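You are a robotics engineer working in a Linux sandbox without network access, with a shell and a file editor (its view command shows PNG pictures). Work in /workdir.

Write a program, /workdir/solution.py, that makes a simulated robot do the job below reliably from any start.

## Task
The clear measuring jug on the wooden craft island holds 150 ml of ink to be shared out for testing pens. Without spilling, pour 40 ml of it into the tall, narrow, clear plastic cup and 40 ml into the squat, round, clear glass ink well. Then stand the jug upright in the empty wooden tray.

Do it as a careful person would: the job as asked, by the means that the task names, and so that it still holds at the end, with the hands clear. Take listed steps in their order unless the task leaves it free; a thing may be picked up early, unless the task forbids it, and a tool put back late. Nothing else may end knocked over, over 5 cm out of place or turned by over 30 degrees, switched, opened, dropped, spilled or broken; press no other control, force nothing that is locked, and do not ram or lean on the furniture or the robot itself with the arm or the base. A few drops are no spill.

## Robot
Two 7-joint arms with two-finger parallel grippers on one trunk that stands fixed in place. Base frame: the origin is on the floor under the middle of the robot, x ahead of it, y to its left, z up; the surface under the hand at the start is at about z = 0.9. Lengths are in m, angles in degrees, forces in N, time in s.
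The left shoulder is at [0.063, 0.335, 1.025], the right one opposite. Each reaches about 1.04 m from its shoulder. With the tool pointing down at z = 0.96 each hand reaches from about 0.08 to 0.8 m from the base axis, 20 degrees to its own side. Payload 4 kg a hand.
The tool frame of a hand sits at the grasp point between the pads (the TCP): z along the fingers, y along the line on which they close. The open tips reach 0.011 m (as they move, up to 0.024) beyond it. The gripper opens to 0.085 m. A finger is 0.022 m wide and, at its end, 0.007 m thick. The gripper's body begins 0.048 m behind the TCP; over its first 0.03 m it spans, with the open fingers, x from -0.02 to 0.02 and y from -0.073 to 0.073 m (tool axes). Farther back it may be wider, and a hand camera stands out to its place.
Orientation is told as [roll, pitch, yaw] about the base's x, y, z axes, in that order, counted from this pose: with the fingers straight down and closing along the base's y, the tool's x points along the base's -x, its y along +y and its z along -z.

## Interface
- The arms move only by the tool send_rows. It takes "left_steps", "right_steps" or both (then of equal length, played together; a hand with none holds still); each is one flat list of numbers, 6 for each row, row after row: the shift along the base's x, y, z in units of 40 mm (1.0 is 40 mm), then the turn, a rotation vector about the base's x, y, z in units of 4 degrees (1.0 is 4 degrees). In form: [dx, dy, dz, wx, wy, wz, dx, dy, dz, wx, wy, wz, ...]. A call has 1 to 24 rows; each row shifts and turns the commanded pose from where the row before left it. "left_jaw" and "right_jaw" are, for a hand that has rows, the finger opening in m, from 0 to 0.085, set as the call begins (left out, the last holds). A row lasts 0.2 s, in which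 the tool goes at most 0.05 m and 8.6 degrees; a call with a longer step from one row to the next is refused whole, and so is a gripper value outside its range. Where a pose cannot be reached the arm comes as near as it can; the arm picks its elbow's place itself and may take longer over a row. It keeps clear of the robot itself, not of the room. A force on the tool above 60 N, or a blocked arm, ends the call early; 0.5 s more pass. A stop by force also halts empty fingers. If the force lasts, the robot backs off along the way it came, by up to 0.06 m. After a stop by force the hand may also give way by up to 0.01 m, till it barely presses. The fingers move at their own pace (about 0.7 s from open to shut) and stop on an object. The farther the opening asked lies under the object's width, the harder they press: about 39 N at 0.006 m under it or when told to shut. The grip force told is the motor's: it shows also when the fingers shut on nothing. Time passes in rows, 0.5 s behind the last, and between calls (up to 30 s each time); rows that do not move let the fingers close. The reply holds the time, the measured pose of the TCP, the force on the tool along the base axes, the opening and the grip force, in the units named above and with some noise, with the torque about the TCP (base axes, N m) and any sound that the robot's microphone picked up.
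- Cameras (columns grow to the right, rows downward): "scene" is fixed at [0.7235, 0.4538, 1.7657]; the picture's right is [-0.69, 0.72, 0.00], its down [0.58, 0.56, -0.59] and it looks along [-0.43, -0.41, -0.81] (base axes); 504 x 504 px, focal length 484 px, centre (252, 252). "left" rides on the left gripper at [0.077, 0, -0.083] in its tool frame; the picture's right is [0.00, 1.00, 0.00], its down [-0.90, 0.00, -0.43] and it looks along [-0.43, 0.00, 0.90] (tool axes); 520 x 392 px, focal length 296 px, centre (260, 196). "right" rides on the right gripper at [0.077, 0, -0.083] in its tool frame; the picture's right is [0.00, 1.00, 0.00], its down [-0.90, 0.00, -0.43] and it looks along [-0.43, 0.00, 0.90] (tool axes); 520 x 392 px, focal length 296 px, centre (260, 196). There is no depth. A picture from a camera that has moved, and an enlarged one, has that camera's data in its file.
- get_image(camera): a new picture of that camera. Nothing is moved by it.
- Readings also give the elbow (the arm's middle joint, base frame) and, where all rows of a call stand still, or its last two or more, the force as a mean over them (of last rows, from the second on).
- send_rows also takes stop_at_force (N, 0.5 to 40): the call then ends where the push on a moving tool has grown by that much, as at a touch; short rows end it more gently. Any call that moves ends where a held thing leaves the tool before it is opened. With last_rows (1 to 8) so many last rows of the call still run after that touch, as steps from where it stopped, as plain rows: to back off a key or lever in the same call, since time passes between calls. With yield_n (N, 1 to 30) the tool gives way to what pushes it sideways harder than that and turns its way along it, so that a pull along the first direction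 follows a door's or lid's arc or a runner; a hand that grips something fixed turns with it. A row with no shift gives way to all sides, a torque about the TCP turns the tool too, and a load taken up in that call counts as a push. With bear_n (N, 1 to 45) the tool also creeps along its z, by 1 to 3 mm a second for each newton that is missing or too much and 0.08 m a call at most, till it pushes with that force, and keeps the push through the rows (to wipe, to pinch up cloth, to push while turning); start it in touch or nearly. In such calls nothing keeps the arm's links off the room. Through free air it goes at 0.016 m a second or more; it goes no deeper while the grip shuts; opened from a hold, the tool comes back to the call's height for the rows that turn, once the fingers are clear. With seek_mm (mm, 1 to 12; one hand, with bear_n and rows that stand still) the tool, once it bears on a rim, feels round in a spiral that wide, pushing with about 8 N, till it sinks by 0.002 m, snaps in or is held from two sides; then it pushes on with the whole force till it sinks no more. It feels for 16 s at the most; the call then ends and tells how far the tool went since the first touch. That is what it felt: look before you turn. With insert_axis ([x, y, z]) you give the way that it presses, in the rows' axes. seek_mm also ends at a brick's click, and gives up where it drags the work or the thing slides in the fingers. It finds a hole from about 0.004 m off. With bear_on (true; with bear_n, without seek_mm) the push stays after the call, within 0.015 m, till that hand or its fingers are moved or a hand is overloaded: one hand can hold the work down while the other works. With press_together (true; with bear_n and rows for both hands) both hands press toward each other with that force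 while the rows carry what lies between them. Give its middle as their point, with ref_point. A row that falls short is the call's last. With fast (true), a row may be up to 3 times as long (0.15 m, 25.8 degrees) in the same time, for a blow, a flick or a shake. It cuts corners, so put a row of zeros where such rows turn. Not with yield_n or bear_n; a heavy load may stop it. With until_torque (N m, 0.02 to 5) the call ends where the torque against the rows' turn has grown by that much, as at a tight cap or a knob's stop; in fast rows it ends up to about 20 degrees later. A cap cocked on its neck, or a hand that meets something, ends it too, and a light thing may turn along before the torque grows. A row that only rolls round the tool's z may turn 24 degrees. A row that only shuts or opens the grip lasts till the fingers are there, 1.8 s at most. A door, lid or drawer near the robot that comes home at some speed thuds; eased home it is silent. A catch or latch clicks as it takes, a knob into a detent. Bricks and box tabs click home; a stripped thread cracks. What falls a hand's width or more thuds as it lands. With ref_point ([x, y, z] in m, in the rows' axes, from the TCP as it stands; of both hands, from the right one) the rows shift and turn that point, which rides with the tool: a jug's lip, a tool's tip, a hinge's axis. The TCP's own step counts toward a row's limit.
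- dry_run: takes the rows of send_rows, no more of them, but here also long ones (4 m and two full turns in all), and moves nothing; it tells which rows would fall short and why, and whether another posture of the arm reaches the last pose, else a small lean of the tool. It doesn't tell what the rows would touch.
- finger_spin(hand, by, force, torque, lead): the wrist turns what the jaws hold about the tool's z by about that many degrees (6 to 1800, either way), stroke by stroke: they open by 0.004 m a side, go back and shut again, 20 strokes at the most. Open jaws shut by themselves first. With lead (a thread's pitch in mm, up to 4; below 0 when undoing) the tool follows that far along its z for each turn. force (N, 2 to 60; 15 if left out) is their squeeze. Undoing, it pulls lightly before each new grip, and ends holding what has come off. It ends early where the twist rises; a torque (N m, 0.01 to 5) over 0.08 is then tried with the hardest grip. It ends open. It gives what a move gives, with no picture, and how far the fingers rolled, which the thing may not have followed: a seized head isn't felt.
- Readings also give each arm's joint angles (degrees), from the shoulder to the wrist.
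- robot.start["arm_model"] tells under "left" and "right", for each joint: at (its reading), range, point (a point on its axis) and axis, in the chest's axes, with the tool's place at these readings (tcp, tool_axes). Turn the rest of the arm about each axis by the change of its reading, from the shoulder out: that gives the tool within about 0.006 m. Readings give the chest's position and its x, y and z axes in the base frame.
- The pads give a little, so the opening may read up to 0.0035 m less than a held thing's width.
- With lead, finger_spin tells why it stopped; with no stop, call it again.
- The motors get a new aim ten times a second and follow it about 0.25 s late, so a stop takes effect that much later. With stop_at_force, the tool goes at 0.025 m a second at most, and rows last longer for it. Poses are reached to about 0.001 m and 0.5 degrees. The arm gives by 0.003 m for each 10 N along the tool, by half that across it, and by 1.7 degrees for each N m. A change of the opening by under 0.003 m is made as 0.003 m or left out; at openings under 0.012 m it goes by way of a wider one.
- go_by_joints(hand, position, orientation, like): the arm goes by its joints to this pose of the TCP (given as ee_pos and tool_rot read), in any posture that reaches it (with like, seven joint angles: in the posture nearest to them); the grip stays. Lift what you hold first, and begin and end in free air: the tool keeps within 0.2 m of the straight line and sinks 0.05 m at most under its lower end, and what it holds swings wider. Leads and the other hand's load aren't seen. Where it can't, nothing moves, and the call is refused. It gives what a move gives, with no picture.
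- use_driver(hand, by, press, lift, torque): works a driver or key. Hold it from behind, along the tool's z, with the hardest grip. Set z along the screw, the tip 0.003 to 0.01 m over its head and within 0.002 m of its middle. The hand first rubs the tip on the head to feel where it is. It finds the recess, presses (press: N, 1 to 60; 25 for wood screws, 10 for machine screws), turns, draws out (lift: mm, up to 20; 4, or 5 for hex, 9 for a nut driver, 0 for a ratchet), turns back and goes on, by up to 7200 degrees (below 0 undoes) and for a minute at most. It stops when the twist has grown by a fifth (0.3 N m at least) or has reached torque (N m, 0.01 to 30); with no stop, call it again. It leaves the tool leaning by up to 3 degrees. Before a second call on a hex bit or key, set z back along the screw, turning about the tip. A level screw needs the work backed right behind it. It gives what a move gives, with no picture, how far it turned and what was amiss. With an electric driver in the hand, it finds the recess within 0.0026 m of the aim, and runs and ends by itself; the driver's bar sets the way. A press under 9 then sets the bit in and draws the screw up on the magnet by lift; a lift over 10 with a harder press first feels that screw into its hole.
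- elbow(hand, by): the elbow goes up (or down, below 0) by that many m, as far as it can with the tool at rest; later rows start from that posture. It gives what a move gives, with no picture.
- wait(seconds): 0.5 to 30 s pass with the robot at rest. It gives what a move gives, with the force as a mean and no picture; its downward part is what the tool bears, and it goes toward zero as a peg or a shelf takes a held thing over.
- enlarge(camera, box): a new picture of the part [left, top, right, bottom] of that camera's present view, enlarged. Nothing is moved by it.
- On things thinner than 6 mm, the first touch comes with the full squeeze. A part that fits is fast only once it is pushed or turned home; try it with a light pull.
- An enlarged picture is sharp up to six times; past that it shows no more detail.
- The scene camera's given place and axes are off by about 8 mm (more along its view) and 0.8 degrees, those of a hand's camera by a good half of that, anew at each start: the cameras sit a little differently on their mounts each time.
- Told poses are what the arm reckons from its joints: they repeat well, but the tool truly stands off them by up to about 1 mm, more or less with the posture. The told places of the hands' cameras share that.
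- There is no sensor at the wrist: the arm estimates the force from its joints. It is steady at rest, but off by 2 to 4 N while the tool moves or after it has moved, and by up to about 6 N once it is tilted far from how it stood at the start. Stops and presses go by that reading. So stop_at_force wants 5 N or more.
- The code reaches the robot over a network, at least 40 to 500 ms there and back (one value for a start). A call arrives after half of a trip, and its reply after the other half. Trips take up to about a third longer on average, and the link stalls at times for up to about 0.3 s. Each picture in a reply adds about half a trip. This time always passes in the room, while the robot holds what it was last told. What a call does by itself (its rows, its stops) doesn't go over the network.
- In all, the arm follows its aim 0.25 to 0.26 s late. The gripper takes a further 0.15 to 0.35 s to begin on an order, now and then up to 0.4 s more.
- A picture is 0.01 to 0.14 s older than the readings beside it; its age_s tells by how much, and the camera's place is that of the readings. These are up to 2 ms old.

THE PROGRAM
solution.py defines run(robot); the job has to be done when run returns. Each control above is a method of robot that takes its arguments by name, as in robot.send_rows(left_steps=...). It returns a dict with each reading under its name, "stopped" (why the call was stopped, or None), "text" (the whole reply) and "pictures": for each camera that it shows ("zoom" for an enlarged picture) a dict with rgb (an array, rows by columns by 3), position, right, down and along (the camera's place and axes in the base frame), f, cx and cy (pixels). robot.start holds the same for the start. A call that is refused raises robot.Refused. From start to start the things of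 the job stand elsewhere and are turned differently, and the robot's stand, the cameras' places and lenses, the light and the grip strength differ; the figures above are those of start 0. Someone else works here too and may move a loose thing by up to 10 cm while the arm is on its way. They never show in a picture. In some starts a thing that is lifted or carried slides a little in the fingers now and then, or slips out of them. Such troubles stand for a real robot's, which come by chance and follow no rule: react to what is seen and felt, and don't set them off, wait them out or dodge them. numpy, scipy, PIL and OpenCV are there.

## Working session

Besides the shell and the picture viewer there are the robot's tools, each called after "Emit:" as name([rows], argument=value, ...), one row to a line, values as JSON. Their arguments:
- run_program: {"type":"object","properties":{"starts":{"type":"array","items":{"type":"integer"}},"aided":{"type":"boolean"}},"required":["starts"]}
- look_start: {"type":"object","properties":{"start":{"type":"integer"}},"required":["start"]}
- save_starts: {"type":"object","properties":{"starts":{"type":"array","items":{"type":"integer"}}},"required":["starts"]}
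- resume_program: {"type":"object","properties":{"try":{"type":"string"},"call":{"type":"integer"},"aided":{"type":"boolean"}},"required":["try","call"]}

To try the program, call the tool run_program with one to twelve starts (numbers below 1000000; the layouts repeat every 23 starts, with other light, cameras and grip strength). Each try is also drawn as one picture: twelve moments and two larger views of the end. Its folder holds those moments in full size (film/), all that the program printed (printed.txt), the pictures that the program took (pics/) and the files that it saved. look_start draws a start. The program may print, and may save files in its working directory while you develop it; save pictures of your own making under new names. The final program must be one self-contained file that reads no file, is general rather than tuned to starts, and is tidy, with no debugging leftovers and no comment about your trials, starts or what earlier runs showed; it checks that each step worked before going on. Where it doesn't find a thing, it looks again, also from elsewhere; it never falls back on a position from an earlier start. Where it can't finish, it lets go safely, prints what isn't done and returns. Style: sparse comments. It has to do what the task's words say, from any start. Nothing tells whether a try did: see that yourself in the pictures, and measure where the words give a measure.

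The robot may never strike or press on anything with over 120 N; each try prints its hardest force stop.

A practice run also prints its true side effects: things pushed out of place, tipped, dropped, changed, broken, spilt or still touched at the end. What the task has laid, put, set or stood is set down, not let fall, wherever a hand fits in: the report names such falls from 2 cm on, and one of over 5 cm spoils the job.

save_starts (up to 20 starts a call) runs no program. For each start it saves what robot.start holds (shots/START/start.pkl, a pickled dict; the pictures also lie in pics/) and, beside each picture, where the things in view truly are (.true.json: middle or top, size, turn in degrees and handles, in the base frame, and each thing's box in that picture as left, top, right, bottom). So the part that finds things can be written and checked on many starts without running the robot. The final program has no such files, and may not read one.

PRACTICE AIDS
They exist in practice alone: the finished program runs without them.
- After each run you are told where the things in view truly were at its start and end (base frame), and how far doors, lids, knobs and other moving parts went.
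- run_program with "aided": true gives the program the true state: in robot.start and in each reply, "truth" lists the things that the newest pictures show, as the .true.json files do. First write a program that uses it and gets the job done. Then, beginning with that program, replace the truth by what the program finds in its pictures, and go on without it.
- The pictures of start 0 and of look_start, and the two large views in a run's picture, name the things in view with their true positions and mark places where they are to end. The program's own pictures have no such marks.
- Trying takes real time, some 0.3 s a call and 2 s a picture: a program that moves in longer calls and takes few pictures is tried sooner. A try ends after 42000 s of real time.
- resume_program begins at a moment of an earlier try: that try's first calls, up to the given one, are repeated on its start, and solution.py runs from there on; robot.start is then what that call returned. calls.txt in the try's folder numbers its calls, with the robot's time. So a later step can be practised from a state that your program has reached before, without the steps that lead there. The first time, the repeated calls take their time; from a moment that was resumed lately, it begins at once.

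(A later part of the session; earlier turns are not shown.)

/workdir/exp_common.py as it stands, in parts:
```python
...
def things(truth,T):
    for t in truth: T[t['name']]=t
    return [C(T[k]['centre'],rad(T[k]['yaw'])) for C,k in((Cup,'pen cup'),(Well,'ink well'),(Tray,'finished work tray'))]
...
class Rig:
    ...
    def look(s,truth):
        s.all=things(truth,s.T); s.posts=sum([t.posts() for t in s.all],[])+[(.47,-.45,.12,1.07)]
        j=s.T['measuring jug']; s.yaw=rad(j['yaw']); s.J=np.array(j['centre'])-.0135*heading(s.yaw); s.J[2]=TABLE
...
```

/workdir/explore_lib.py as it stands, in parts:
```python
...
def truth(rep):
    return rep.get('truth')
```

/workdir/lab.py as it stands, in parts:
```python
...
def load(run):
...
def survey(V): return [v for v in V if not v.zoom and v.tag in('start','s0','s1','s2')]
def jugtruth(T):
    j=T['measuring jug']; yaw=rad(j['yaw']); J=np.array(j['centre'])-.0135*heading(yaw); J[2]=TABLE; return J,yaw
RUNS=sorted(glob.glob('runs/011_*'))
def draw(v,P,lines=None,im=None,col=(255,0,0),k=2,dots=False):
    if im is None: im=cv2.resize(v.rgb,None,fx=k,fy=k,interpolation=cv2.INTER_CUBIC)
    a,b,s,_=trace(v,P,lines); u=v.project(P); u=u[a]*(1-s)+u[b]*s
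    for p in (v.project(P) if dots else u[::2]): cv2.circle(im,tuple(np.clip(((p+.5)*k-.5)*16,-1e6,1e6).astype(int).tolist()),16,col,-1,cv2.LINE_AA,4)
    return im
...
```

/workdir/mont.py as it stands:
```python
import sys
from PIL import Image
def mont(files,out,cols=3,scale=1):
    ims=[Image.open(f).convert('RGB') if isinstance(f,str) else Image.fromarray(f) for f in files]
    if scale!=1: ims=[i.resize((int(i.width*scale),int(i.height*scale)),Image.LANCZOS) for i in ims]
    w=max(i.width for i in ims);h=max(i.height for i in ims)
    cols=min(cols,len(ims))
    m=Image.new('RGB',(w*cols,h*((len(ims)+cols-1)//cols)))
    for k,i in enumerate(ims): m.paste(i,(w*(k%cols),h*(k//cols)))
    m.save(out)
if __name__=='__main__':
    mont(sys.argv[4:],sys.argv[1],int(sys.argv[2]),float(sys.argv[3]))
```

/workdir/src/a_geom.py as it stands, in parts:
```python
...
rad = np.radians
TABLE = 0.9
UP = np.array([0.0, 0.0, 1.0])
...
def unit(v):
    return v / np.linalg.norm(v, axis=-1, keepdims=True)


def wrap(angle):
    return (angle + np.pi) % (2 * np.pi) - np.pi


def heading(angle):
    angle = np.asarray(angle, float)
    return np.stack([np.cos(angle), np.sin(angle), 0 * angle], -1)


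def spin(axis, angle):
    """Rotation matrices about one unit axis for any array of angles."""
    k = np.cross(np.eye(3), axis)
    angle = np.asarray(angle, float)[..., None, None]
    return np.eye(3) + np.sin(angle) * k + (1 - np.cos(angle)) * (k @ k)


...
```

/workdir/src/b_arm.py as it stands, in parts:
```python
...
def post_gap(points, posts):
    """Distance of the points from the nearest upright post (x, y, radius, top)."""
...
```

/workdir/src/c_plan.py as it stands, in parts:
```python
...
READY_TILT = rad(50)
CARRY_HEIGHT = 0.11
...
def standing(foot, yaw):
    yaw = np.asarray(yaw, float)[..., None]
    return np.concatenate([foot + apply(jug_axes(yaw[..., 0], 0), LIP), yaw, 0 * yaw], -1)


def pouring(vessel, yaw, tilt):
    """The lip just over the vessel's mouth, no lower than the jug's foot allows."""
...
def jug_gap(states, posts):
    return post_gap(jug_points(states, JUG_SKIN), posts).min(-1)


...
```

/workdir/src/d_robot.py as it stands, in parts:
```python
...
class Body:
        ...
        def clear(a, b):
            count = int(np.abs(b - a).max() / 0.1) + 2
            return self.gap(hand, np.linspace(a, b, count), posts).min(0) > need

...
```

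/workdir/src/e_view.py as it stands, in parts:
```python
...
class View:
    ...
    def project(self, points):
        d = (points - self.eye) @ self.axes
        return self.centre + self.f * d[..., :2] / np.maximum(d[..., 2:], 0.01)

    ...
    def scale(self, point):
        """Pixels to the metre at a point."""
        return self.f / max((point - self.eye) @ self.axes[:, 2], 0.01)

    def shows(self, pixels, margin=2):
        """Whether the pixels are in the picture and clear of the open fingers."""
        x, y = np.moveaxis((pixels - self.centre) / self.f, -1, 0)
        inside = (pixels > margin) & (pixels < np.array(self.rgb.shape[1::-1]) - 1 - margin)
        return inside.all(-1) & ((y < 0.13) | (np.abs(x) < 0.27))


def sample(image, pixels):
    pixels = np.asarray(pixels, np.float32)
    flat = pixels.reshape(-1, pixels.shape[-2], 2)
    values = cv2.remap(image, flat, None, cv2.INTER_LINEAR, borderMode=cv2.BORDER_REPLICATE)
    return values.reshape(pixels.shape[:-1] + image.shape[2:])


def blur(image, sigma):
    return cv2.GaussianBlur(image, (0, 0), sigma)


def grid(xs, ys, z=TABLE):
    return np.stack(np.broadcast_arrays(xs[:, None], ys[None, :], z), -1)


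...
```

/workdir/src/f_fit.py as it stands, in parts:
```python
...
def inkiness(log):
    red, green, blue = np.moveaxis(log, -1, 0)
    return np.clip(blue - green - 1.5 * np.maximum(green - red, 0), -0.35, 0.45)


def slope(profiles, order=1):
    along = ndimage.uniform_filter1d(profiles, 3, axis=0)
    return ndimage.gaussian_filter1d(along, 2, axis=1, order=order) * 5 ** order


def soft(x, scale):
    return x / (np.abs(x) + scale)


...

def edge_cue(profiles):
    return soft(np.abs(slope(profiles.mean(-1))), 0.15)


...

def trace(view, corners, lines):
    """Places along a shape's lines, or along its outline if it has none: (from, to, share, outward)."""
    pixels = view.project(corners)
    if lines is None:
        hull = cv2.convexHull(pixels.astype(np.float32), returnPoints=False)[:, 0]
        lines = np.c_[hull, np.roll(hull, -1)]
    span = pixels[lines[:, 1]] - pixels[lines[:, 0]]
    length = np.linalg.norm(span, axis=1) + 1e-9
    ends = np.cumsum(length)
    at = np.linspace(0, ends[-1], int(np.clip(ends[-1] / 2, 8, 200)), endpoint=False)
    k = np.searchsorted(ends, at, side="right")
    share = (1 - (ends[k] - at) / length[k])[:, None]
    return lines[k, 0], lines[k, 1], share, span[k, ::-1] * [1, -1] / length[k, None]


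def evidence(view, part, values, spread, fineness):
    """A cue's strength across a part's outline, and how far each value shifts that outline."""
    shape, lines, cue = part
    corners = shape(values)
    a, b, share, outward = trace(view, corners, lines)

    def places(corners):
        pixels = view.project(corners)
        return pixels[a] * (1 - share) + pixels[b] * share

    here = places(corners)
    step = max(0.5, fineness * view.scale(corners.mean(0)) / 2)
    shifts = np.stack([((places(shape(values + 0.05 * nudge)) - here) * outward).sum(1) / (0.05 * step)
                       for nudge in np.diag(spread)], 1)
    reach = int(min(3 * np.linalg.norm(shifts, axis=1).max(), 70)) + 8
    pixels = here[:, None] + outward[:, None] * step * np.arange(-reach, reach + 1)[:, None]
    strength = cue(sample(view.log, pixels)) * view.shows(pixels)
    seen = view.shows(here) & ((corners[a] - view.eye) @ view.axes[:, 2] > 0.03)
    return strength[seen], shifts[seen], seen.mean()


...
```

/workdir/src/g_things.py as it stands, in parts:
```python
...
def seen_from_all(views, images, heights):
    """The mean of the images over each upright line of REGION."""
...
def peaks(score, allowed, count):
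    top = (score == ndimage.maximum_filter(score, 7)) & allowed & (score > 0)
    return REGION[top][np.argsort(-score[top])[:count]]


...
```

View /workdir/tmp/m.png

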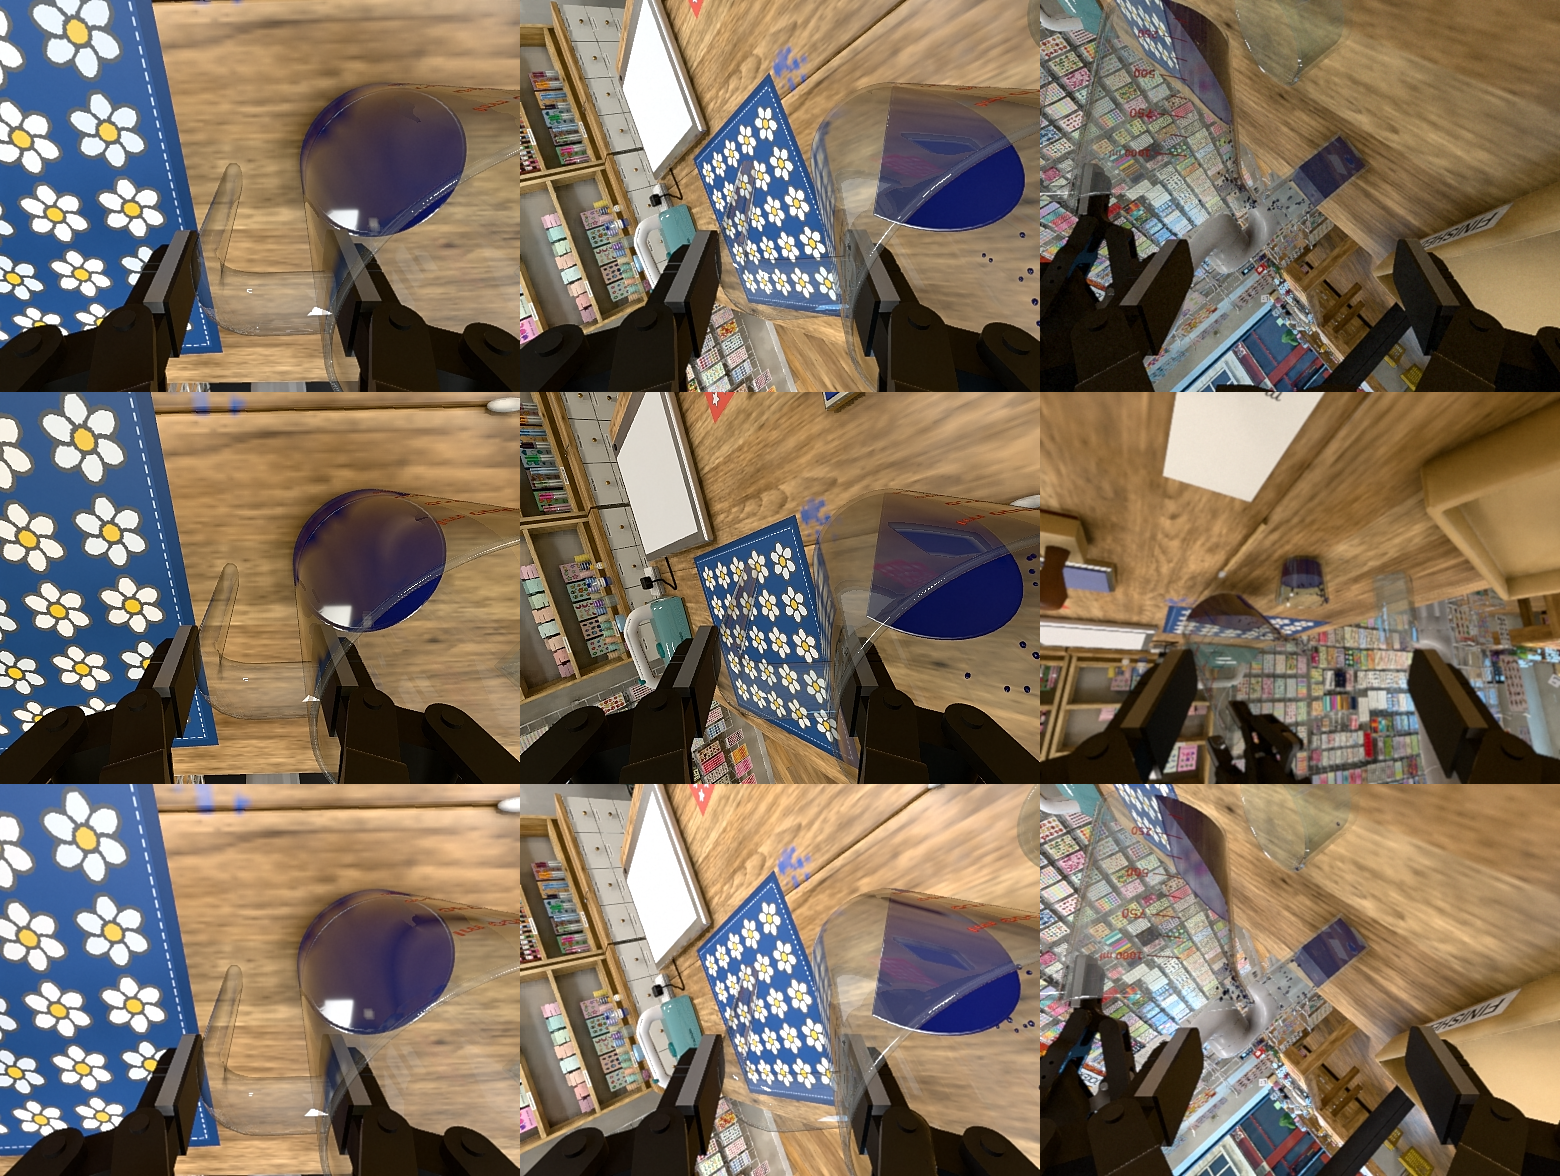

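```bash
cd /workdir && cat > tmp/d3.py <<'EOF'
exec(open('lab.py').read())
V,M=load('runs/010_start77'); 
for v in (V[4],V[-1]): print(v.tag, v.truth['measuring jug'])
print(V[-1].truth['finished work tray'])
ims=[]
for run in RUNS:
    V,M=load(run); S=survey(V); J,yaw=jugtruth(V[-1].truth); t=time.time()
    I=[np.clip(inkiness(blur(v.log,1)),-.1,.3) for v in S]
    sc=seen_from_all(S,I,[.022]); 
    d=np.hypot(*np.mgrid[-18:19,-18:19])*.004
    K=(d<.046)/(d<.046).sum()-((d>.056)&(d<.072))/((d>.056)&(d<.072)).sum()
    s2=cv2.filter2D(sc,-1,K.astype(np.float32)); C=peaks(s2,True,4)
    print(run[-2:],[(round(float(np.linalg.norm(c[:2]-J[:2])*1000)),round(float(s2[np.all(REGION==c,-1)][0]),2)) for c in C],round(time.time()-t,2))
    # smoothness
    def plain(v):
        g=v.log.mean(2); r=blur(np.abs(blur(g,1.0)-blur(g,3.5)),2.5); l=blur(v.log,2)
        return (np.clip(1.5-r/.008,-1,1)*((l[...,0]-l[...,2])>.2)).astype(np.float32)
    tr=seen_from_all(S,[plain(v) for v in S],[.012])
    if len(ims)<12: ims+= [np.dstack([np.clip(x,0,255).astype(np.uint8)]*3) for x in (sc*500+60,tr*120+128)]
mont(ims,'tmp/m.png',4,1.5)
EOF
python3 tmp/d3.py
```

```text
shut {'name': 'measuring jug', 'centre': [0.503, 0.285, 0.973], 'size': [0.173, 0.12, 0.145], 'yaw': 89.0, 'tilt': 0, 'foot_top_z': [0.9, 1.045], 'handles': [[0.505, 0.365, 0.98]]}
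calm {'name': 'measuring jug', 'centre': [0.468, 0.211, 1.019], 'size': [0.173, 0.12, 0.145], 'yaw': 59.0, 'tilt': 53, 'foot_top_z': [0.905, 1.132], 'handles': [[0.49, 0.248, 1.087]]}
{'name': 'finished work tray', 'centre': [0.387, -0.098, 0.917], 'size': [0.26, 0.2, 0.035], 'yaw': 160.0, 'tilt': 0, 'foot_top_z': [0.9, 0.935]}
23 [(5, 0.22), (285, 0.16), (361, 0.04), (586, 0.03)] 0.03
24 [(6, 0.25), (315, 0.04), (697, 0.04), (662, 0.04)] 0.04
25 [(6, 0.25), (800, 0.04), (905, 0.03), (359, 0.03)] 0.03
26 [(4, 0.23), (713, 0.04), (288, 0.04), (730, 0.03)] 0.04
27 [(4, 0.25), (275, 0.23), (580, 0.05), (638, 0.05)] 0.03
28 [(5, 0.26), (609, 0.05), (663, 0.04), (341, 0.04)] 0.04
29 [(6, 0.2), (397, 0.19), (686, 0.04), (421, 0.03)] 0.04
32 [(4, 0.23), (635, 0.04), (426, 0.04), (347, 0.04)] 0.03
33 [(3, 0.25), (330, 0.17), (538, 0.05), (463, 0.05)] 0.04
34 [(4, 0.23), (276, 0.19), (661, 0.04), (748, 0.03)] 0.04
36 [(5, 0.25), (280, 0.19), (613, 0.04), (174, 0.03)] 0.03
41 [(5, 0.26), (176, 0.05), (640, 0.03), (394, 0.03)] 0.03
```

View /workdir/tmp/m.png

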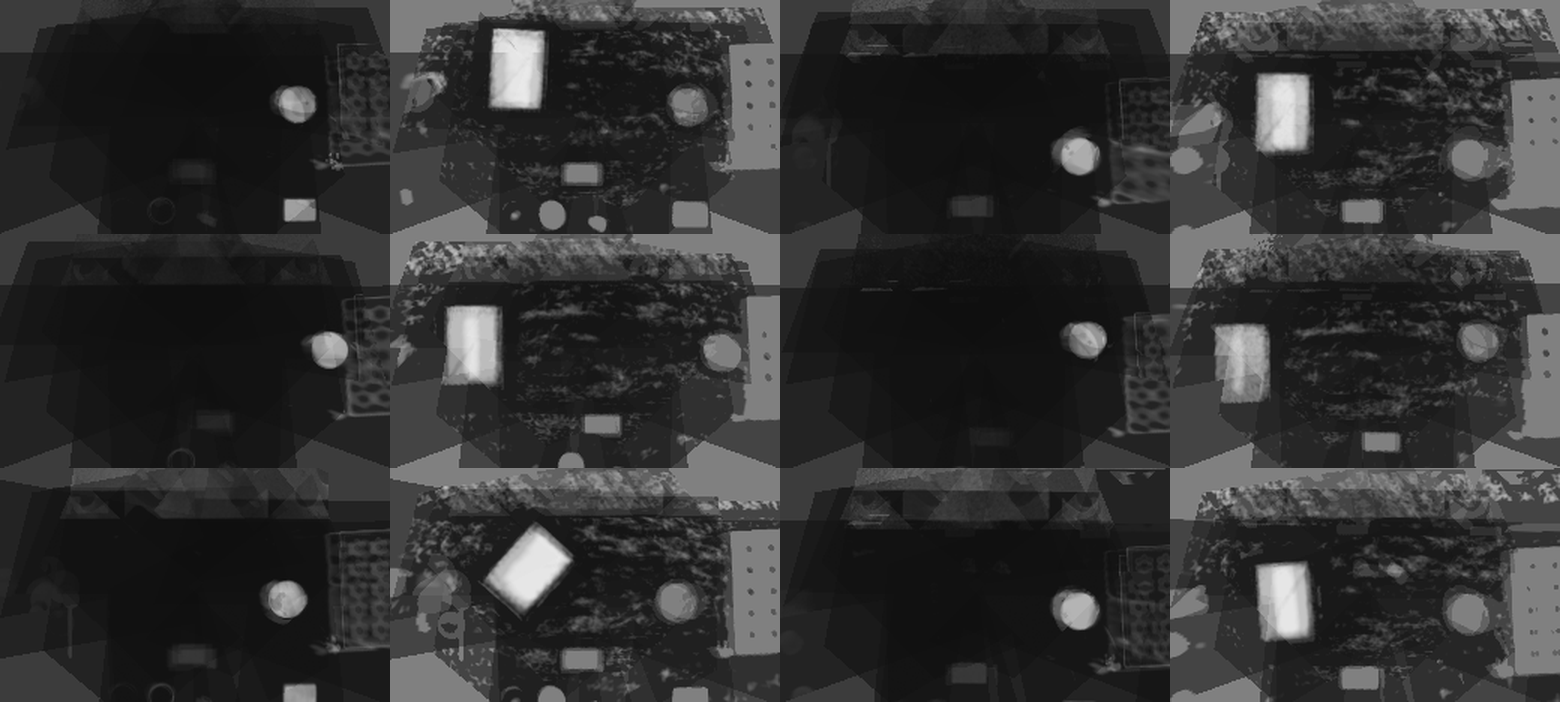

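```bash
cd /workdir && cat > src/g_things.py <<'EOF'


# ---------------------------------------------------------------- finding the things

CIRCLE = heading(np.arange(48) * np.pi / 24)
SQUARE = np.array([[1, 1, 0], [-1, 1, 0], [-1, -1, 0], [1, -1, 0]], float)
CELL = 0.004
REGION = grid(np.arange(0.16, 0.82, CELL), np.arange(-0.54, 0.54, CELL))


def placed(points, values):
    return points @ spin(UP, values[2]).T + [values[0], values[1], TABLE]


def loop(count):
    return np.c_[np.arange(count), np.roll(np.arange(count), -1)]


def tube(*sections):
    """Corners of a piece of the jug's handle; a section is (x, z, slant, size)."""
    return np.vstack([[x, 0, z] + size * CIRCLE[::3] @ [[0.0052 * np.cos(slant), 0, 0.0052 * np.sin(slant)], [0, 0.011, 0], [0, 0, 0]]
                      for x, z, slant, size in sections])


AROUND = np.arange(72) * np.pi / 36
SPOUT = np.exp(-((AROUND - np.pi) / 0.294) ** 2)[:, None]
JUG_RIM = heading(AROUND) * (0.0586 + 0.0124 * SPOUT) + UP * (0.1448 - 0.001 * SPOUT)
JUG_BAR = tube((0.093, 0.0305, 0, 0.5), (0.093, 0.0355, 0, 1), (0.0958, 0.118, 0, 1))
JUG_YOKE = tube((0.058, 0.1347, np.pi / 2, 1), (0.079, 0.1347, np.pi / 2, 1), (0.091, 0.13, np.pi / 4, 1), (0.0958, 0.118, 0, 1))
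JUG_LINES = [(JUG_RIM, loop(72), line_cue), (JUG_BAR, None, line_cue), (JUG_YOKE, None, line_cue)]


def seen_from_all(views, look, heights):
    """The mean of look(view) over each upright line of REGION."""
    total, count = 0, 1.0
    for view in views:
        image = look(view).astype(np.float32)
        for height in heights:
            pixels = view.project(REGION + height * UP)
            shown = view.shows(pixels)
            total, count = total + sample(image, pixels) * shown, count + shown
    return (total / count).astype(np.float32)


def stands_out(score, inside, around):
    return cv2.filter2D(score, -1, (inside / inside.sum() - around / around.sum()).astype(np.float32))


def peaks(score, allowed, count):
    top = (score == ndimage.maximum_filter(score, 7)) & allowed & (score > 0)
    return REGION[top][np.argsort(-score[top])[:count], :2]


def clear_look(view):
    """High where a pixel is wood seen through something clear."""
    log = blur(view.log, 1.2)
    size = max(2, int(0.009 * view.f / (view.eye[2] - TABLE)))
    small = ndimage.median_filter(log[::size, ::size], (15, 15, 1))
    change = log - cv2.resize(small, None, fx=size, fy=size)[:log.shape[0], :log.shape[1]]
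    likely = (np.abs(change[..., 0] + 0.15) < 0.35) & (change @ TINT < 0.16) & (log[..., 0] > log[..., 2] + 0.1)
    return np.where(likely, np.clip(change @ TINT / 0.04, -0.5, 1), -0.2)


def inky_look(view):
    return np.clip(inkiness(blur(view.log, 1)), -0.1, 0.3)


def plain_look(view):
    """High on wood that has no grain."""
    grey, log = view.log.mean(2), blur(view.log, 2)
    rough = blur(np.abs(blur(grey, 1) - blur(grey, 3.5)), 2.5)
    return np.where(log[..., 0] - log[..., 2] > 0.2, np.clip(1.5 - rough / 0.008, -1, 1), -0.5)


class Thing:
    """Something on the table; values are its x, y and yaw."""

    values = None

    @property
    def place(self):
        return np.r_[self.values[:2], TABLE]

    def match(self, views, guess, spread, finenesses=(0.0015, 0.0008)):
        parts = [(lambda values, corners=corners: placed(corners, values), lines, cue) for corners, lines, cue in self.parts]
        return fit(parts, views, guess, spread, finenesses)

    def search(self, views, allowed):
        """The best place for the thing among the allowed cells of REGION, and its match."""
        found = [self.match(views, guess, self.spread, (0.003, 0.0015)) for guess in self.guesses(views, allowed)]
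        if not found:
            return None, 0.0
        return self.match(views, max(found, key=lambda item: item[1])[0], np.multiply(self.spread, 0.5))


class Jug(Thing):
    name, least, spread = "jug", 0.3, (0.004, 0.004, 0.13)
    parts = JUG_LINES

    def guesses(self, views, allowed):
        distance = np.hypot(*np.mgrid[-18:19, -18:19]) * CELL
        score = stands_out(seen_from_all(views, inky_look, [0.018]), distance < 0.046, np.abs(distance - 0.064) < 0.008)
        rim = [(lambda values: placed(CIRCLE * 0.0586 + 0.1448 * UP, [*values, 0]), loop(48), line_cue)]
        places = [fit(rim, views, place, [0.005, 0.005], (0.002, 0.0015)) for place in peaks(score - 0.08, allowed, 3)]
        if not places:
            return []
        return [[*max(places, key=lambda item: item[1])[0], yaw] for yaw in rad(np.arange(0, 360, 20))]

    def posts(self):
        return [(*self.place[:2], 0.072, TABLE + 0.145), (*placed(np.array([0.09, 0, 0]), self.values)[:2], 0.015, TABLE + 0.14)]


class Vessel(Thing):
    lip_gap, hover, spread = 0.009, CARRY_HEIGHT, (0.005, 0.005, 0.4)

    def guesses(self, views, allowed):
        score = seen_from_all(views, clear_look, self.height * np.array([0.15, 0.5, 0.85]))
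        return [[*place, yaw] for place in peaks(blur(score, 2.2) - blur(score, 9), allowed, 5) for yaw in self.yaws]

    def posts(self):
        return [(*self.place[:2], 0.03, TABLE + self.height)]

    def visit(self, arm, yaw, posts):
        """The jug's states while it pours at each yaw, and how near they come to other things."""
        states = pouring(self, yaw[:, None], np.r_[READY_TILT, rad([62, 72, self.last_tilt]), READY_TILT])
        return states, (0.035 - jug_gap(states, [post for post in posts if post not in self.posts()]).min(1)) / 0.025


class Cup(Vessel):
    name, least, yaws = "cup", 0.2, (0, 0.8)
    height, set_back, last_tilt = 0.085, 0.010, 76
    parts = [(np.vstack([SQUARE * 0.0196, SQUARE * 0.0196 + height * UP]), None, tint_cue)]


class Well(Vessel):
    name, least, yaws = "ink well", 0.25, (0,)
    height, set_back, last_tilt = 0.045, 0.016, 80
    parts = [(np.vstack([CIRCLE * 0.026, CIRCLE * 0.0296 + height * UP]), None, tint_cue)]


class Tray(Thing):
    name, least, spread = "tray", 0.3, (0.005, 0.005, 0.05)
    hover, floor, half = 0.055, 0.011, np.array([0.13, 0.1, 0])
    parts = [(np.vstack([SQUARE * half, SQUARE * half + 0.035 * UP]), None, edge_cue),
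             (SQUARE * (half - [0.011, 0.011, 0]) + 0.035 * UP, loop(4), edge_cue)]

    def guesses(self, views, allowed):
        plain, yaws, scores = seen_from_all(views, plain_look, [self.floor]), rad(np.arange(0, 180, 4)), []
        for yaw in yaws:
            cells = np.abs(grid(*[np.arange(-48, 49) * CELL] * 2, 0) @ spin(UP, yaw))
            out = (cells - self.half)[..., :2].max(-1)
            scores.append(stands_out(plain, out < -0.022, np.abs(out - 0.008) < 0.02))
        scores = np.array(scores) * allowed
        k, i, j = np.unravel_index(scores.argmax(), scores.shape)
        return [[*REGION[i, j, :2], yaws[k]]] if scores.max() > 0.4 else []

    def posts(self):
        spots = grid(np.linspace(-0.1, 0.1, 5), np.linspace(-0.07, 0.07, 4), 0).reshape(-1, 3)
        return [(x, y, 0.04, TABLE + 0.035) for x, y, _ in placed(spots, self.values)]

    def visit(self, arm, yaw, posts):
        """The jug standing in the tray at each yaw: in the middle, or nearer the arm if that is far."""
        axes, home = spin(UP, self.values[2]), (arm.points[1] - self.place) * [1, 1, 0]
        want = axes.T @ unit(home) * max(np.linalg.norm(home) - 0.58, 0)
        handle, room = 0.09 * heading(yaw - self.values[2]), self.half + [-0.022, -0.022, 1]
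        foot = np.clip(want - 0.25 * handle, -room - np.minimum(-0.053, handle - 0.015), room - np.maximum(0.053, handle + 0.015))
        states = standing(self.place + foot @ axes.T + self.floor * UP, yaw)[:, None]
        return states, (0.035 - jug_gap(states, [post for post in posts if post not in self.posts()]).min(1)) / 0.025
EOF
cat >> lab.py <<'EOF'
NAMES={'jug':'measuring jug','cup':'pen cup','ink well':'ink well','tray':'finished work tray'}
def true_values(T,th):
    if th.name=='jug': J,y=jugtruth(T); return np.r_[J[:2],y]
    t=T[NAMES[th.name]]; return np.r_[t['centre'][:2],rad(t['yaw'])]
def err(x,T,th):
    if x is None: return 'none'
    d=x-true_values(T,th); per={'jug':360,'cup':90,'ink well':1e-9,'tray':180}[th.name]
    return '%5.1f %5.1f %4.0f'%(d[0]*1000,d[1]*1000,(np.degrees(d[2])+per/2)%per-per/2)
EOF
cat > tmp/d4.py <<'EOF'
exec(open('lab.py').read())
for run in RUNS:
    V,M=load(run); S=survey(V); T=V[-1].truth; out=[]; allowed=np.ones(REGION.shape[:2],bool)
    for th in (Jug(),Tray(),Well(),Cup()):
        t=time.time(); x,m=th.search(S,allowed); out.append('%s m%.2f %.1fs'%(err(x,T,th),m,time.time()-t))
        th.values=x; allowed&=post_gap(REGION,th.posts())>.01
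    print(run[-2:],' | '.join(out))
EOF
python3 tmp/d4.py
```

```text
23   0.9  -4.3   -1 m0.52 1.6s |   3.5   9.9    1 m0.47 0.4s |   0.7   0.1    0 m0.40 0.5s |  -0.2  -1.4   -4 m0.33 0.6s
24   1.3   3.5    1 m0.48 1.2s |  -4.2  -1.2    0 m0.53 0.4s |   2.4   1.0    0 m0.42 0.5s |   0.4   1.7    1 m0.37 0.6s
25   1.3   1.2   -3 m0.50 1.1s |  -8.9  11.3    0 m0.51 0.3s |  -0.3  -0.8   -0 m0.42 0.4s |  -0.1  -0.2   -5 m0.27 0.6s
26  -2.5  -0.6    1 m0.45 1.4s | -10.5  12.0    0 m0.52 0.3s |  -1.3   1.0    0 m0.40 0.5s |  -0.2  -0.2    0 m0.30 0.6s
27   0.5  -0.1   -0 m0.50 1.7s | -14.1  -1.1    0 m0.46 0.4s |   0.1  -0.1   -0 m0.39 0.5s |  -0.3  -0.4   -0 m0.33 0.7s
28   0.4  -0.6    0 m0.48 1.5s | -11.6   7.6   -0 m0.50 0.4s |   0.6  -0.1   -0 m0.40 0.5s |  -0.0   0.5    1 m0.38 0.7s
29   0.6   0.9    0 m0.51 1.7s |  -5.1  11.9   -1 m0.49 0.5s |   2.2   1.8   -0 m0.38 0.5s |   1.6   0.8   -1 m0.35 0.7s
32   2.0  -2.8   -0 m0.50 1.2s | -10.5   1.3   -1 m0.51 0.4s |  -0.7  -2.7   -0 m0.38 0.5s |  -0.9  -0.8   -1 m0.35 0.7s
33  -0.0   1.5   -0 m0.52 1.8s | -11.0  10.9   -0 m0.49 0.4s |  -0.4  -0.6    0 m0.41 0.5s |  -0.1  -0.4    3 m0.31 0.6s
34   0.5  -0.0   -0 m0.45 1.7s |  -8.7   8.5    0 m0.47 0.4s |   1.3   0.2   -0 m0.41 0.5s |   0.4  -0.4   -1 m0.30 0.7s
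36  -1.0  -0.1   77 m0.42 1.5s |  -9.4  10.8    1 m0.52 0.4s |   0.7   2.0   -0 m0.42 0.5s |   0.1   0.9   -1 m0.36 0.6s
41   1.3  -0.2    0 m0.49 1.7s | -10.5   9.1   -0 m0.51 0.4s |   2.1   0.2    0 m0.38 0.5s |   0.1   0.7   -3 m0.36 0.7s
```

```bash
cd /workdir && cat > tmp/d5.py <<'EOF'
exec(open('lab.py').read())
ims=[]
for run,idx in (('runs/011_start26',(2,4)),('runs/011_start23',(2,))):
    V,M=load(run); S=survey(V); T=V[-1].truth; th=Tray(); x=true_values(T,th)
    print(err(th.guesses(S,True)[0],T,th))
    for i in idx:
        im=None
        for c,l,_ in th.parts: im=draw(S[i],placed(c,x),l,im,k=1)
        ims.append(im)
for run in('runs/011_start36','runs/011_start23'):
    V,M=load(run); S=survey(V); T=V[-1].truth; th=Jug(); x=true_values(T,th)
    for v in [v for v in V if v.zoom and (v.tag=='pre' or 'jug' in v.tag and v.hand=='left')][-3:]:
        im=None
        for c,l,_ in th.parts: im=draw(v,placed(c,x),l,im,k=1)
        ims.append(im)
mont(ims,'tmp/m.png',3)
EOF
python3 tmp/d5.py
```

```text
 -6.0  12.0    4
 -1.0   6.0   -1
```

View /workdir/tmp/m.png

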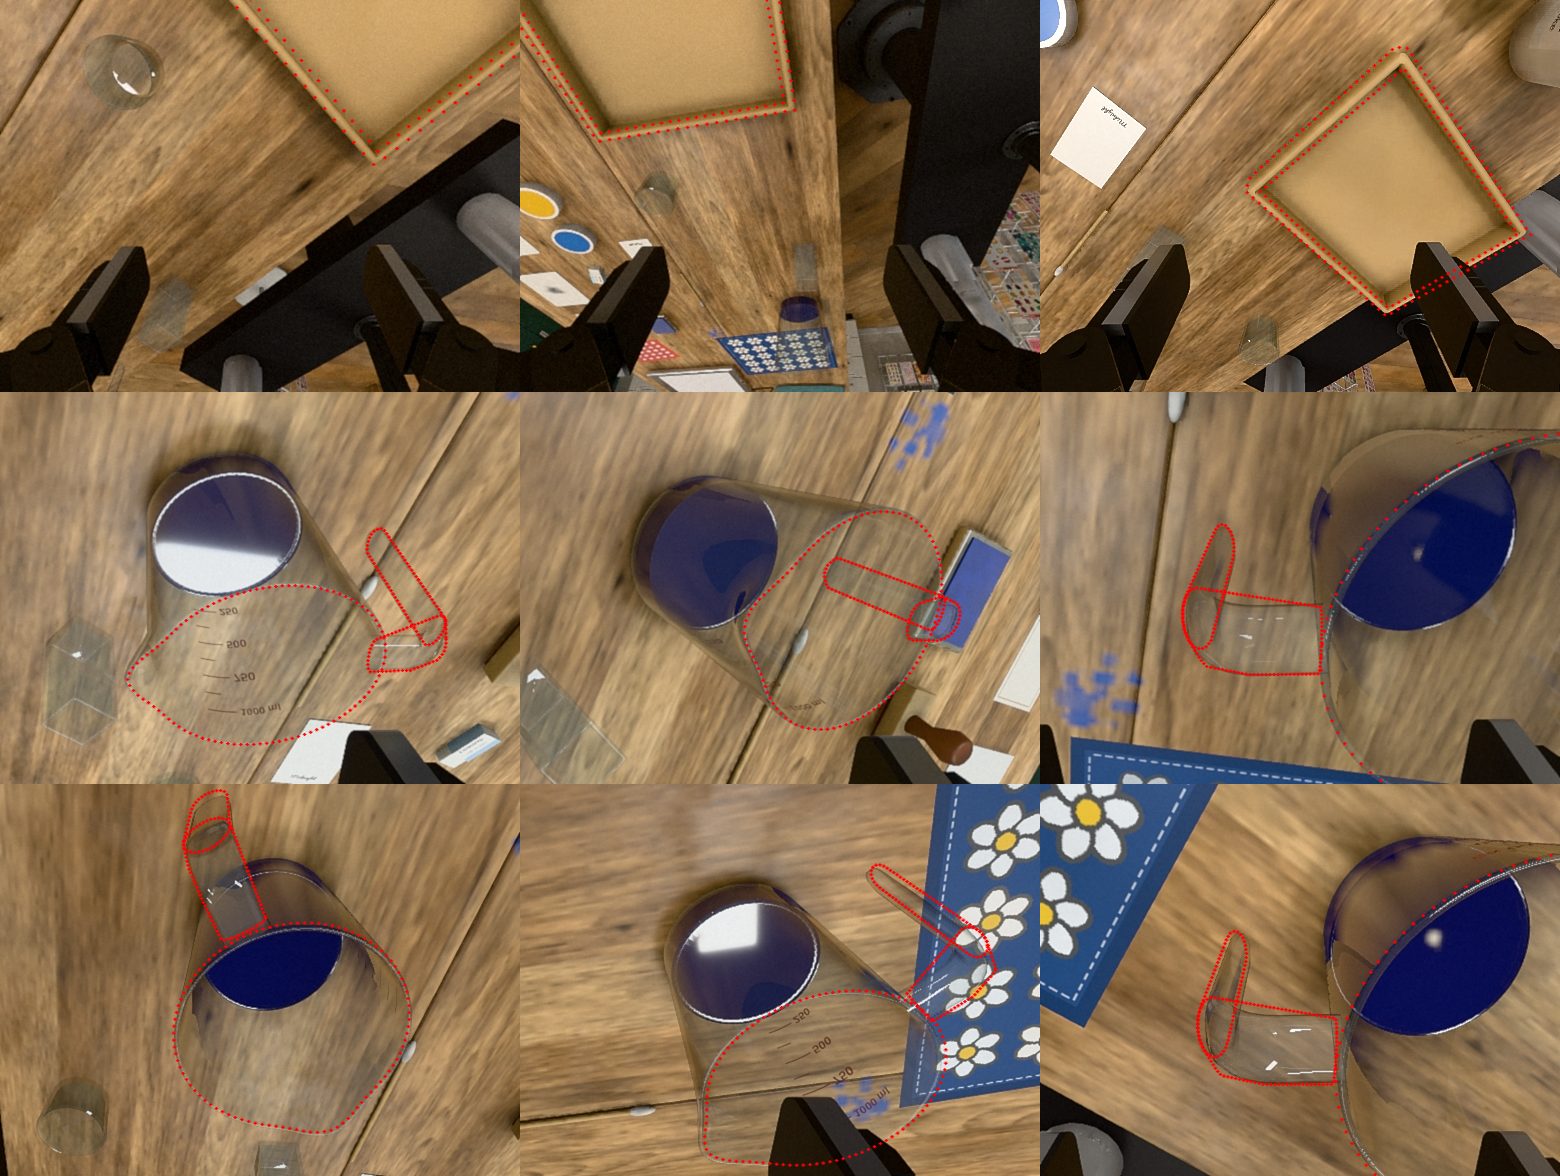

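```bash
cd /workdir && python3 - <<'EOF'
import re
s=open('src/f_fit.py').read()
a=s.index('def edge_cue'); b=s.index('def trace')
s=s[:a]+'''def band_cue(profiles):
    return soft(-slope(profiles.mean(-1), 2), 0.3)


def line_cue(profiles):
    strength = soft(np.abs(slope(profiles.mean(-1), 2)), 0.15)
    strength = ndimage.gaussian_filter1d(strength, 1.5, axis=1)
    return 2 * (strength - ndimage.uniform_filter1d(strength, 25, axis=1))


'''+s[b:]
s=s.replace("max(), 70)) + 8","max(), 70)) + 14")
open('src/f_fit.py','w').write(s)
s=open('src/g_things.py').read()
a=s.index('    parts = [(np.vstack([SQUARE * half'); b=s.index('    def guesses',a)
s=s[:a]+'''    parts = [(SQUARE * (half - [0.005, 0.005, 0]) + 0.034 * UP, loop(4), band_cue)]

'''+s[b:]
s=s.replace('"tray", 0.3, (0.005, 0.005, 0.05)','"tray", 0.3, (0.007, 0.007, 0.06)')
open('src/g_things.py','w').write(s)
EOF
cat > tmp/d4.py <<'EOF'
exec(open('lab.py').read())
for run in RUNS:
    V,M=load(run); S=survey(V); T=V[-1].truth; out=[]; allowed=np.ones(REGION.shape[:2],bool)
    th=Tray(); x,m=th.search(S,allowed); out.append('%s m%.2f'%(err(x,T,th),m))
    th=Jug()
    Z=[v for v in V if v.zoom and v.tag=='s2measuring jug']
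    for W in (S,S+Z):
        G=th.guesses(W,allowed); F=[th.match(W,g,th.spread,(.003,.0015)) for g in G]; tv=true_values(T,th)
        good=[m for x,m in F if abs(wrap(x[2]-tv[2]))<.2]; bad=[m for x,m in F if abs(wrap(x[2]-tv[2]))>=.2]
        x,m=th.match(W,max(F,key=lambda r:r[1])[0],np.multiply(th.spread,.5))
        out.append('%s m%.2f (%.2f/%.2f)'%(err(x,T,th),m,max(good+[0]),max(bad)))
    P=[v for v in V if v.zoom and v.tag=='pre']
    x,m=th.match(P,x,[.002,.002,.04],(.0012,.0006)); out.append('%s m%.2f'%(err(x,T,th),m))
    print(run[-2:],' | '.join(out))
EOF
python3 tmp/d4.py
```

```text
23   1.7   2.3    0 m0.57 |   2.1  -2.6    0 m0.13 (0.11/0.07) |   0.9  -3.7   -1 m0.14 (0.11/0.07) |   0.8  -1.9   -0 m0.20
24   1.3  -1.0    0 m0.51 |   1.4   3.3    1 m0.14 (0.13/0.08) |   1.4   3.3    1 m0.15 (0.13/0.09) |  -1.7   1.6    2 m0.21
25   0.1   1.7    0 m0.58 |  -0.3   0.3   -1 m0.16 (0.17/0.10) |   0.4   0.5   -2 m0.18 (0.18/0.11) |  -1.7   1.3   -0 m0.22
26  -1.1   1.9    0 m0.57 |  -0.6  -1.8   -1 m0.10 (0.11/0.07) |  -0.6  -1.7   -0 m0.12 (0.12/0.06) |   0.2   0.4    0 m0.20
27  -1.0   0.4    0 m0.57 | 291.0  20.0  117 m0.12 (0.06/0.12) | 291.0  20.0  117 m0.12 (0.00/0.12) | 291.0  20.0  117 m0.00
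28  -1.0  -0.9   -0 m0.57 |   0.4  -0.3   -0 m0.14 (0.12/0.06) |   0.6  -0.6   -0 m0.16 (0.14/0.06) |  -0.3   1.5    0 m0.19
29   0.9   0.2   -1 m0.57 |   0.5   1.2   -0 m0.17 (0.15/0.07) |   0.6   1.3   -0 m0.18 (0.15/0.09) |  -0.2   1.2    1 m0.19
32  -1.3  -0.9   -0 m0.59 |   1.5  -2.9   -0 m0.15 (0.12/0.08) |   1.0  -3.5   -1 m0.17 (0.12/0.08) |   1.8  -2.5   -0 m0.23
33  -1.4  -1.1   -0 m0.54 |  -0.5   1.4    0 m0.16 (0.15/0.08) |   0.0   0.9   -0 m0.19 (0.16/0.08) |   0.0   0.1   -0 m0.26
34   1.1   0.6   -0 m0.54 |   0.5   0.1   -0 m0.12 (0.12/0.09) |   0.1  -0.1    0 m0.14 (0.13/0.09) |   0.9  -0.2    0 m0.16
36   0.1   1.8    1 m0.56 | 287.7  54.2  -67 m0.12 (0.08/0.11) | 287.7  54.2  -67 m0.12 (0.08/0.11) | 287.7  54.2  -67 m0.00
41   0.2   1.3   -0 m0.59 |   1.0   0.0    0 m0.15 (0.15/0.09) |   1.6  -0.3    0 m0.17 (0.16/0.10) |   1.6   1.1    2 m0.20
```

```bash
cd /workdir && cat > tmp/d6.py <<'EOF'
exec(open('lab.py').read())
ims=[]
az=rad(np.arange(0,360,.35)); zz=np.arange(.146,0,-.0004)
def red(log): return log[...,0]-log[...,1]-.5*(log[...,1]-log[...,2])
for run in RUNS:
    V,M=load(run); S=survey(V); T=V[-1].truth; th=Jug()
    Z=[v for v in V if v.zoom and ('jug' in v.tag or v.tag=='pre')]
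    x,m=th.match(Z,true_values(T,th),[.0015,.0015,.02],(.001,.0006))
    P=placed(heading(az)[None]*(.0498+.0608*zz)[:,None,None]+UP*zz[:,None,None],x)
    for v in Z:
        if v.tag=='pre' or v.hand!='left': continue
        d=unit((v.eye-[*x[:2],0])*[1,1,0])@spin(UP,x[2]); 
        if abs(d[1])>.85 and v.scale(P.mean((0,1)))>1500 and len(ims)<4:
            print(run,v.tag,d,v.scale(P.mean((0,1)))); ims.append(sample(v.rgb,v.project(P)))
mont(ims,'tmp/m.png',1)
EOF
python3 tmp/d6.py
```

```text
runs/011_start23 s2measuring jug [0.196 0.981 0.   ] 1642.8630653309535
runs/011_start24 s2measuring jug [ 0.172 -0.985  0.   ] 1647.3154783282318
runs/011_start25 s2measuring jug [ 0.496 -0.869  0.   ] 1655.8077258165954
runs/011_start26 s0measuring jug [-0.313  0.95   0.   ] 1982.3998348536263
```

View /workdir/tmp/m.png

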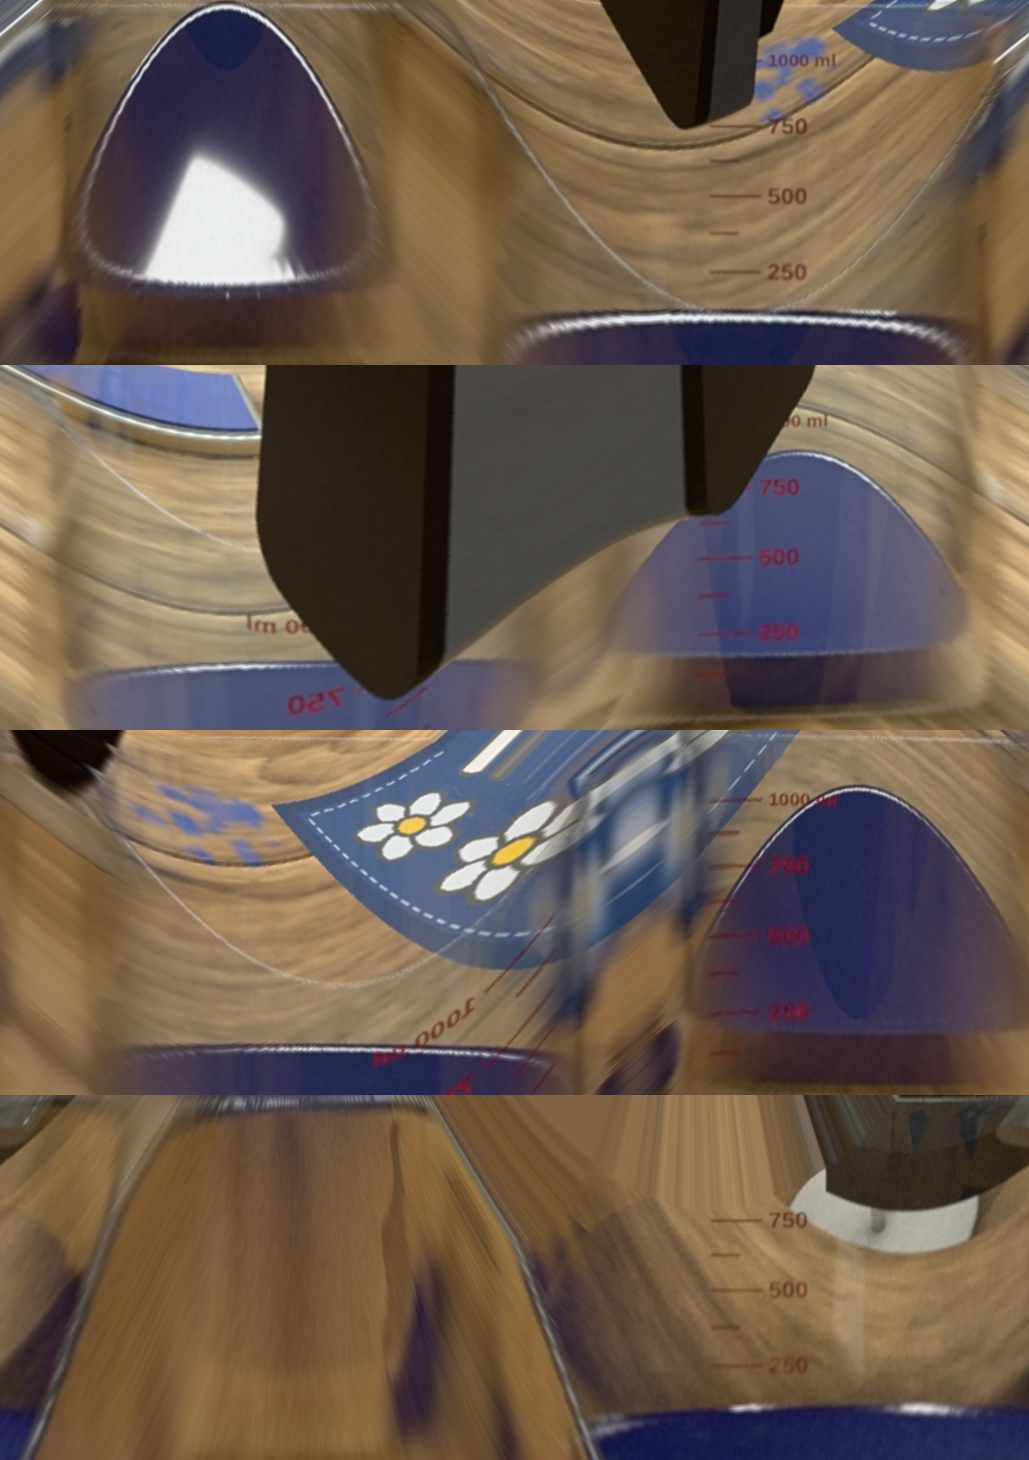

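```bash
cd /workdir && cat > tmp/d7.py <<'EOF'
exec(open('lab.py').read())
ims=[]
for r in ('8','31','54','77','100','123','169'):
    V,M=load('runs/010_start'+r)
    L=[v for v in V if v.zoom and v.tag in('calm',)]; ims+=[v.rgb for v in L]
    v=L[0]; print(r,np.degrees(np.arcsin(-v.axes[2,2])),v.f)
    if r in('31','123'): ims+=[v.rgb for v in V if v.zoom and v.tag=='after0']
mont(ims,'tmp/m.png',3)
EOF
python3 tmp/d7.py
```

```text
8 17.936581824251483 925.7
31 18.12764139171468 931.4
54 18.096185179154933 931.4
77 17.99497184843195 931.4
100 18.155462742535917 925.7
123 18.102288662070595 1219.4
169 18.02608321354731 925.7
```

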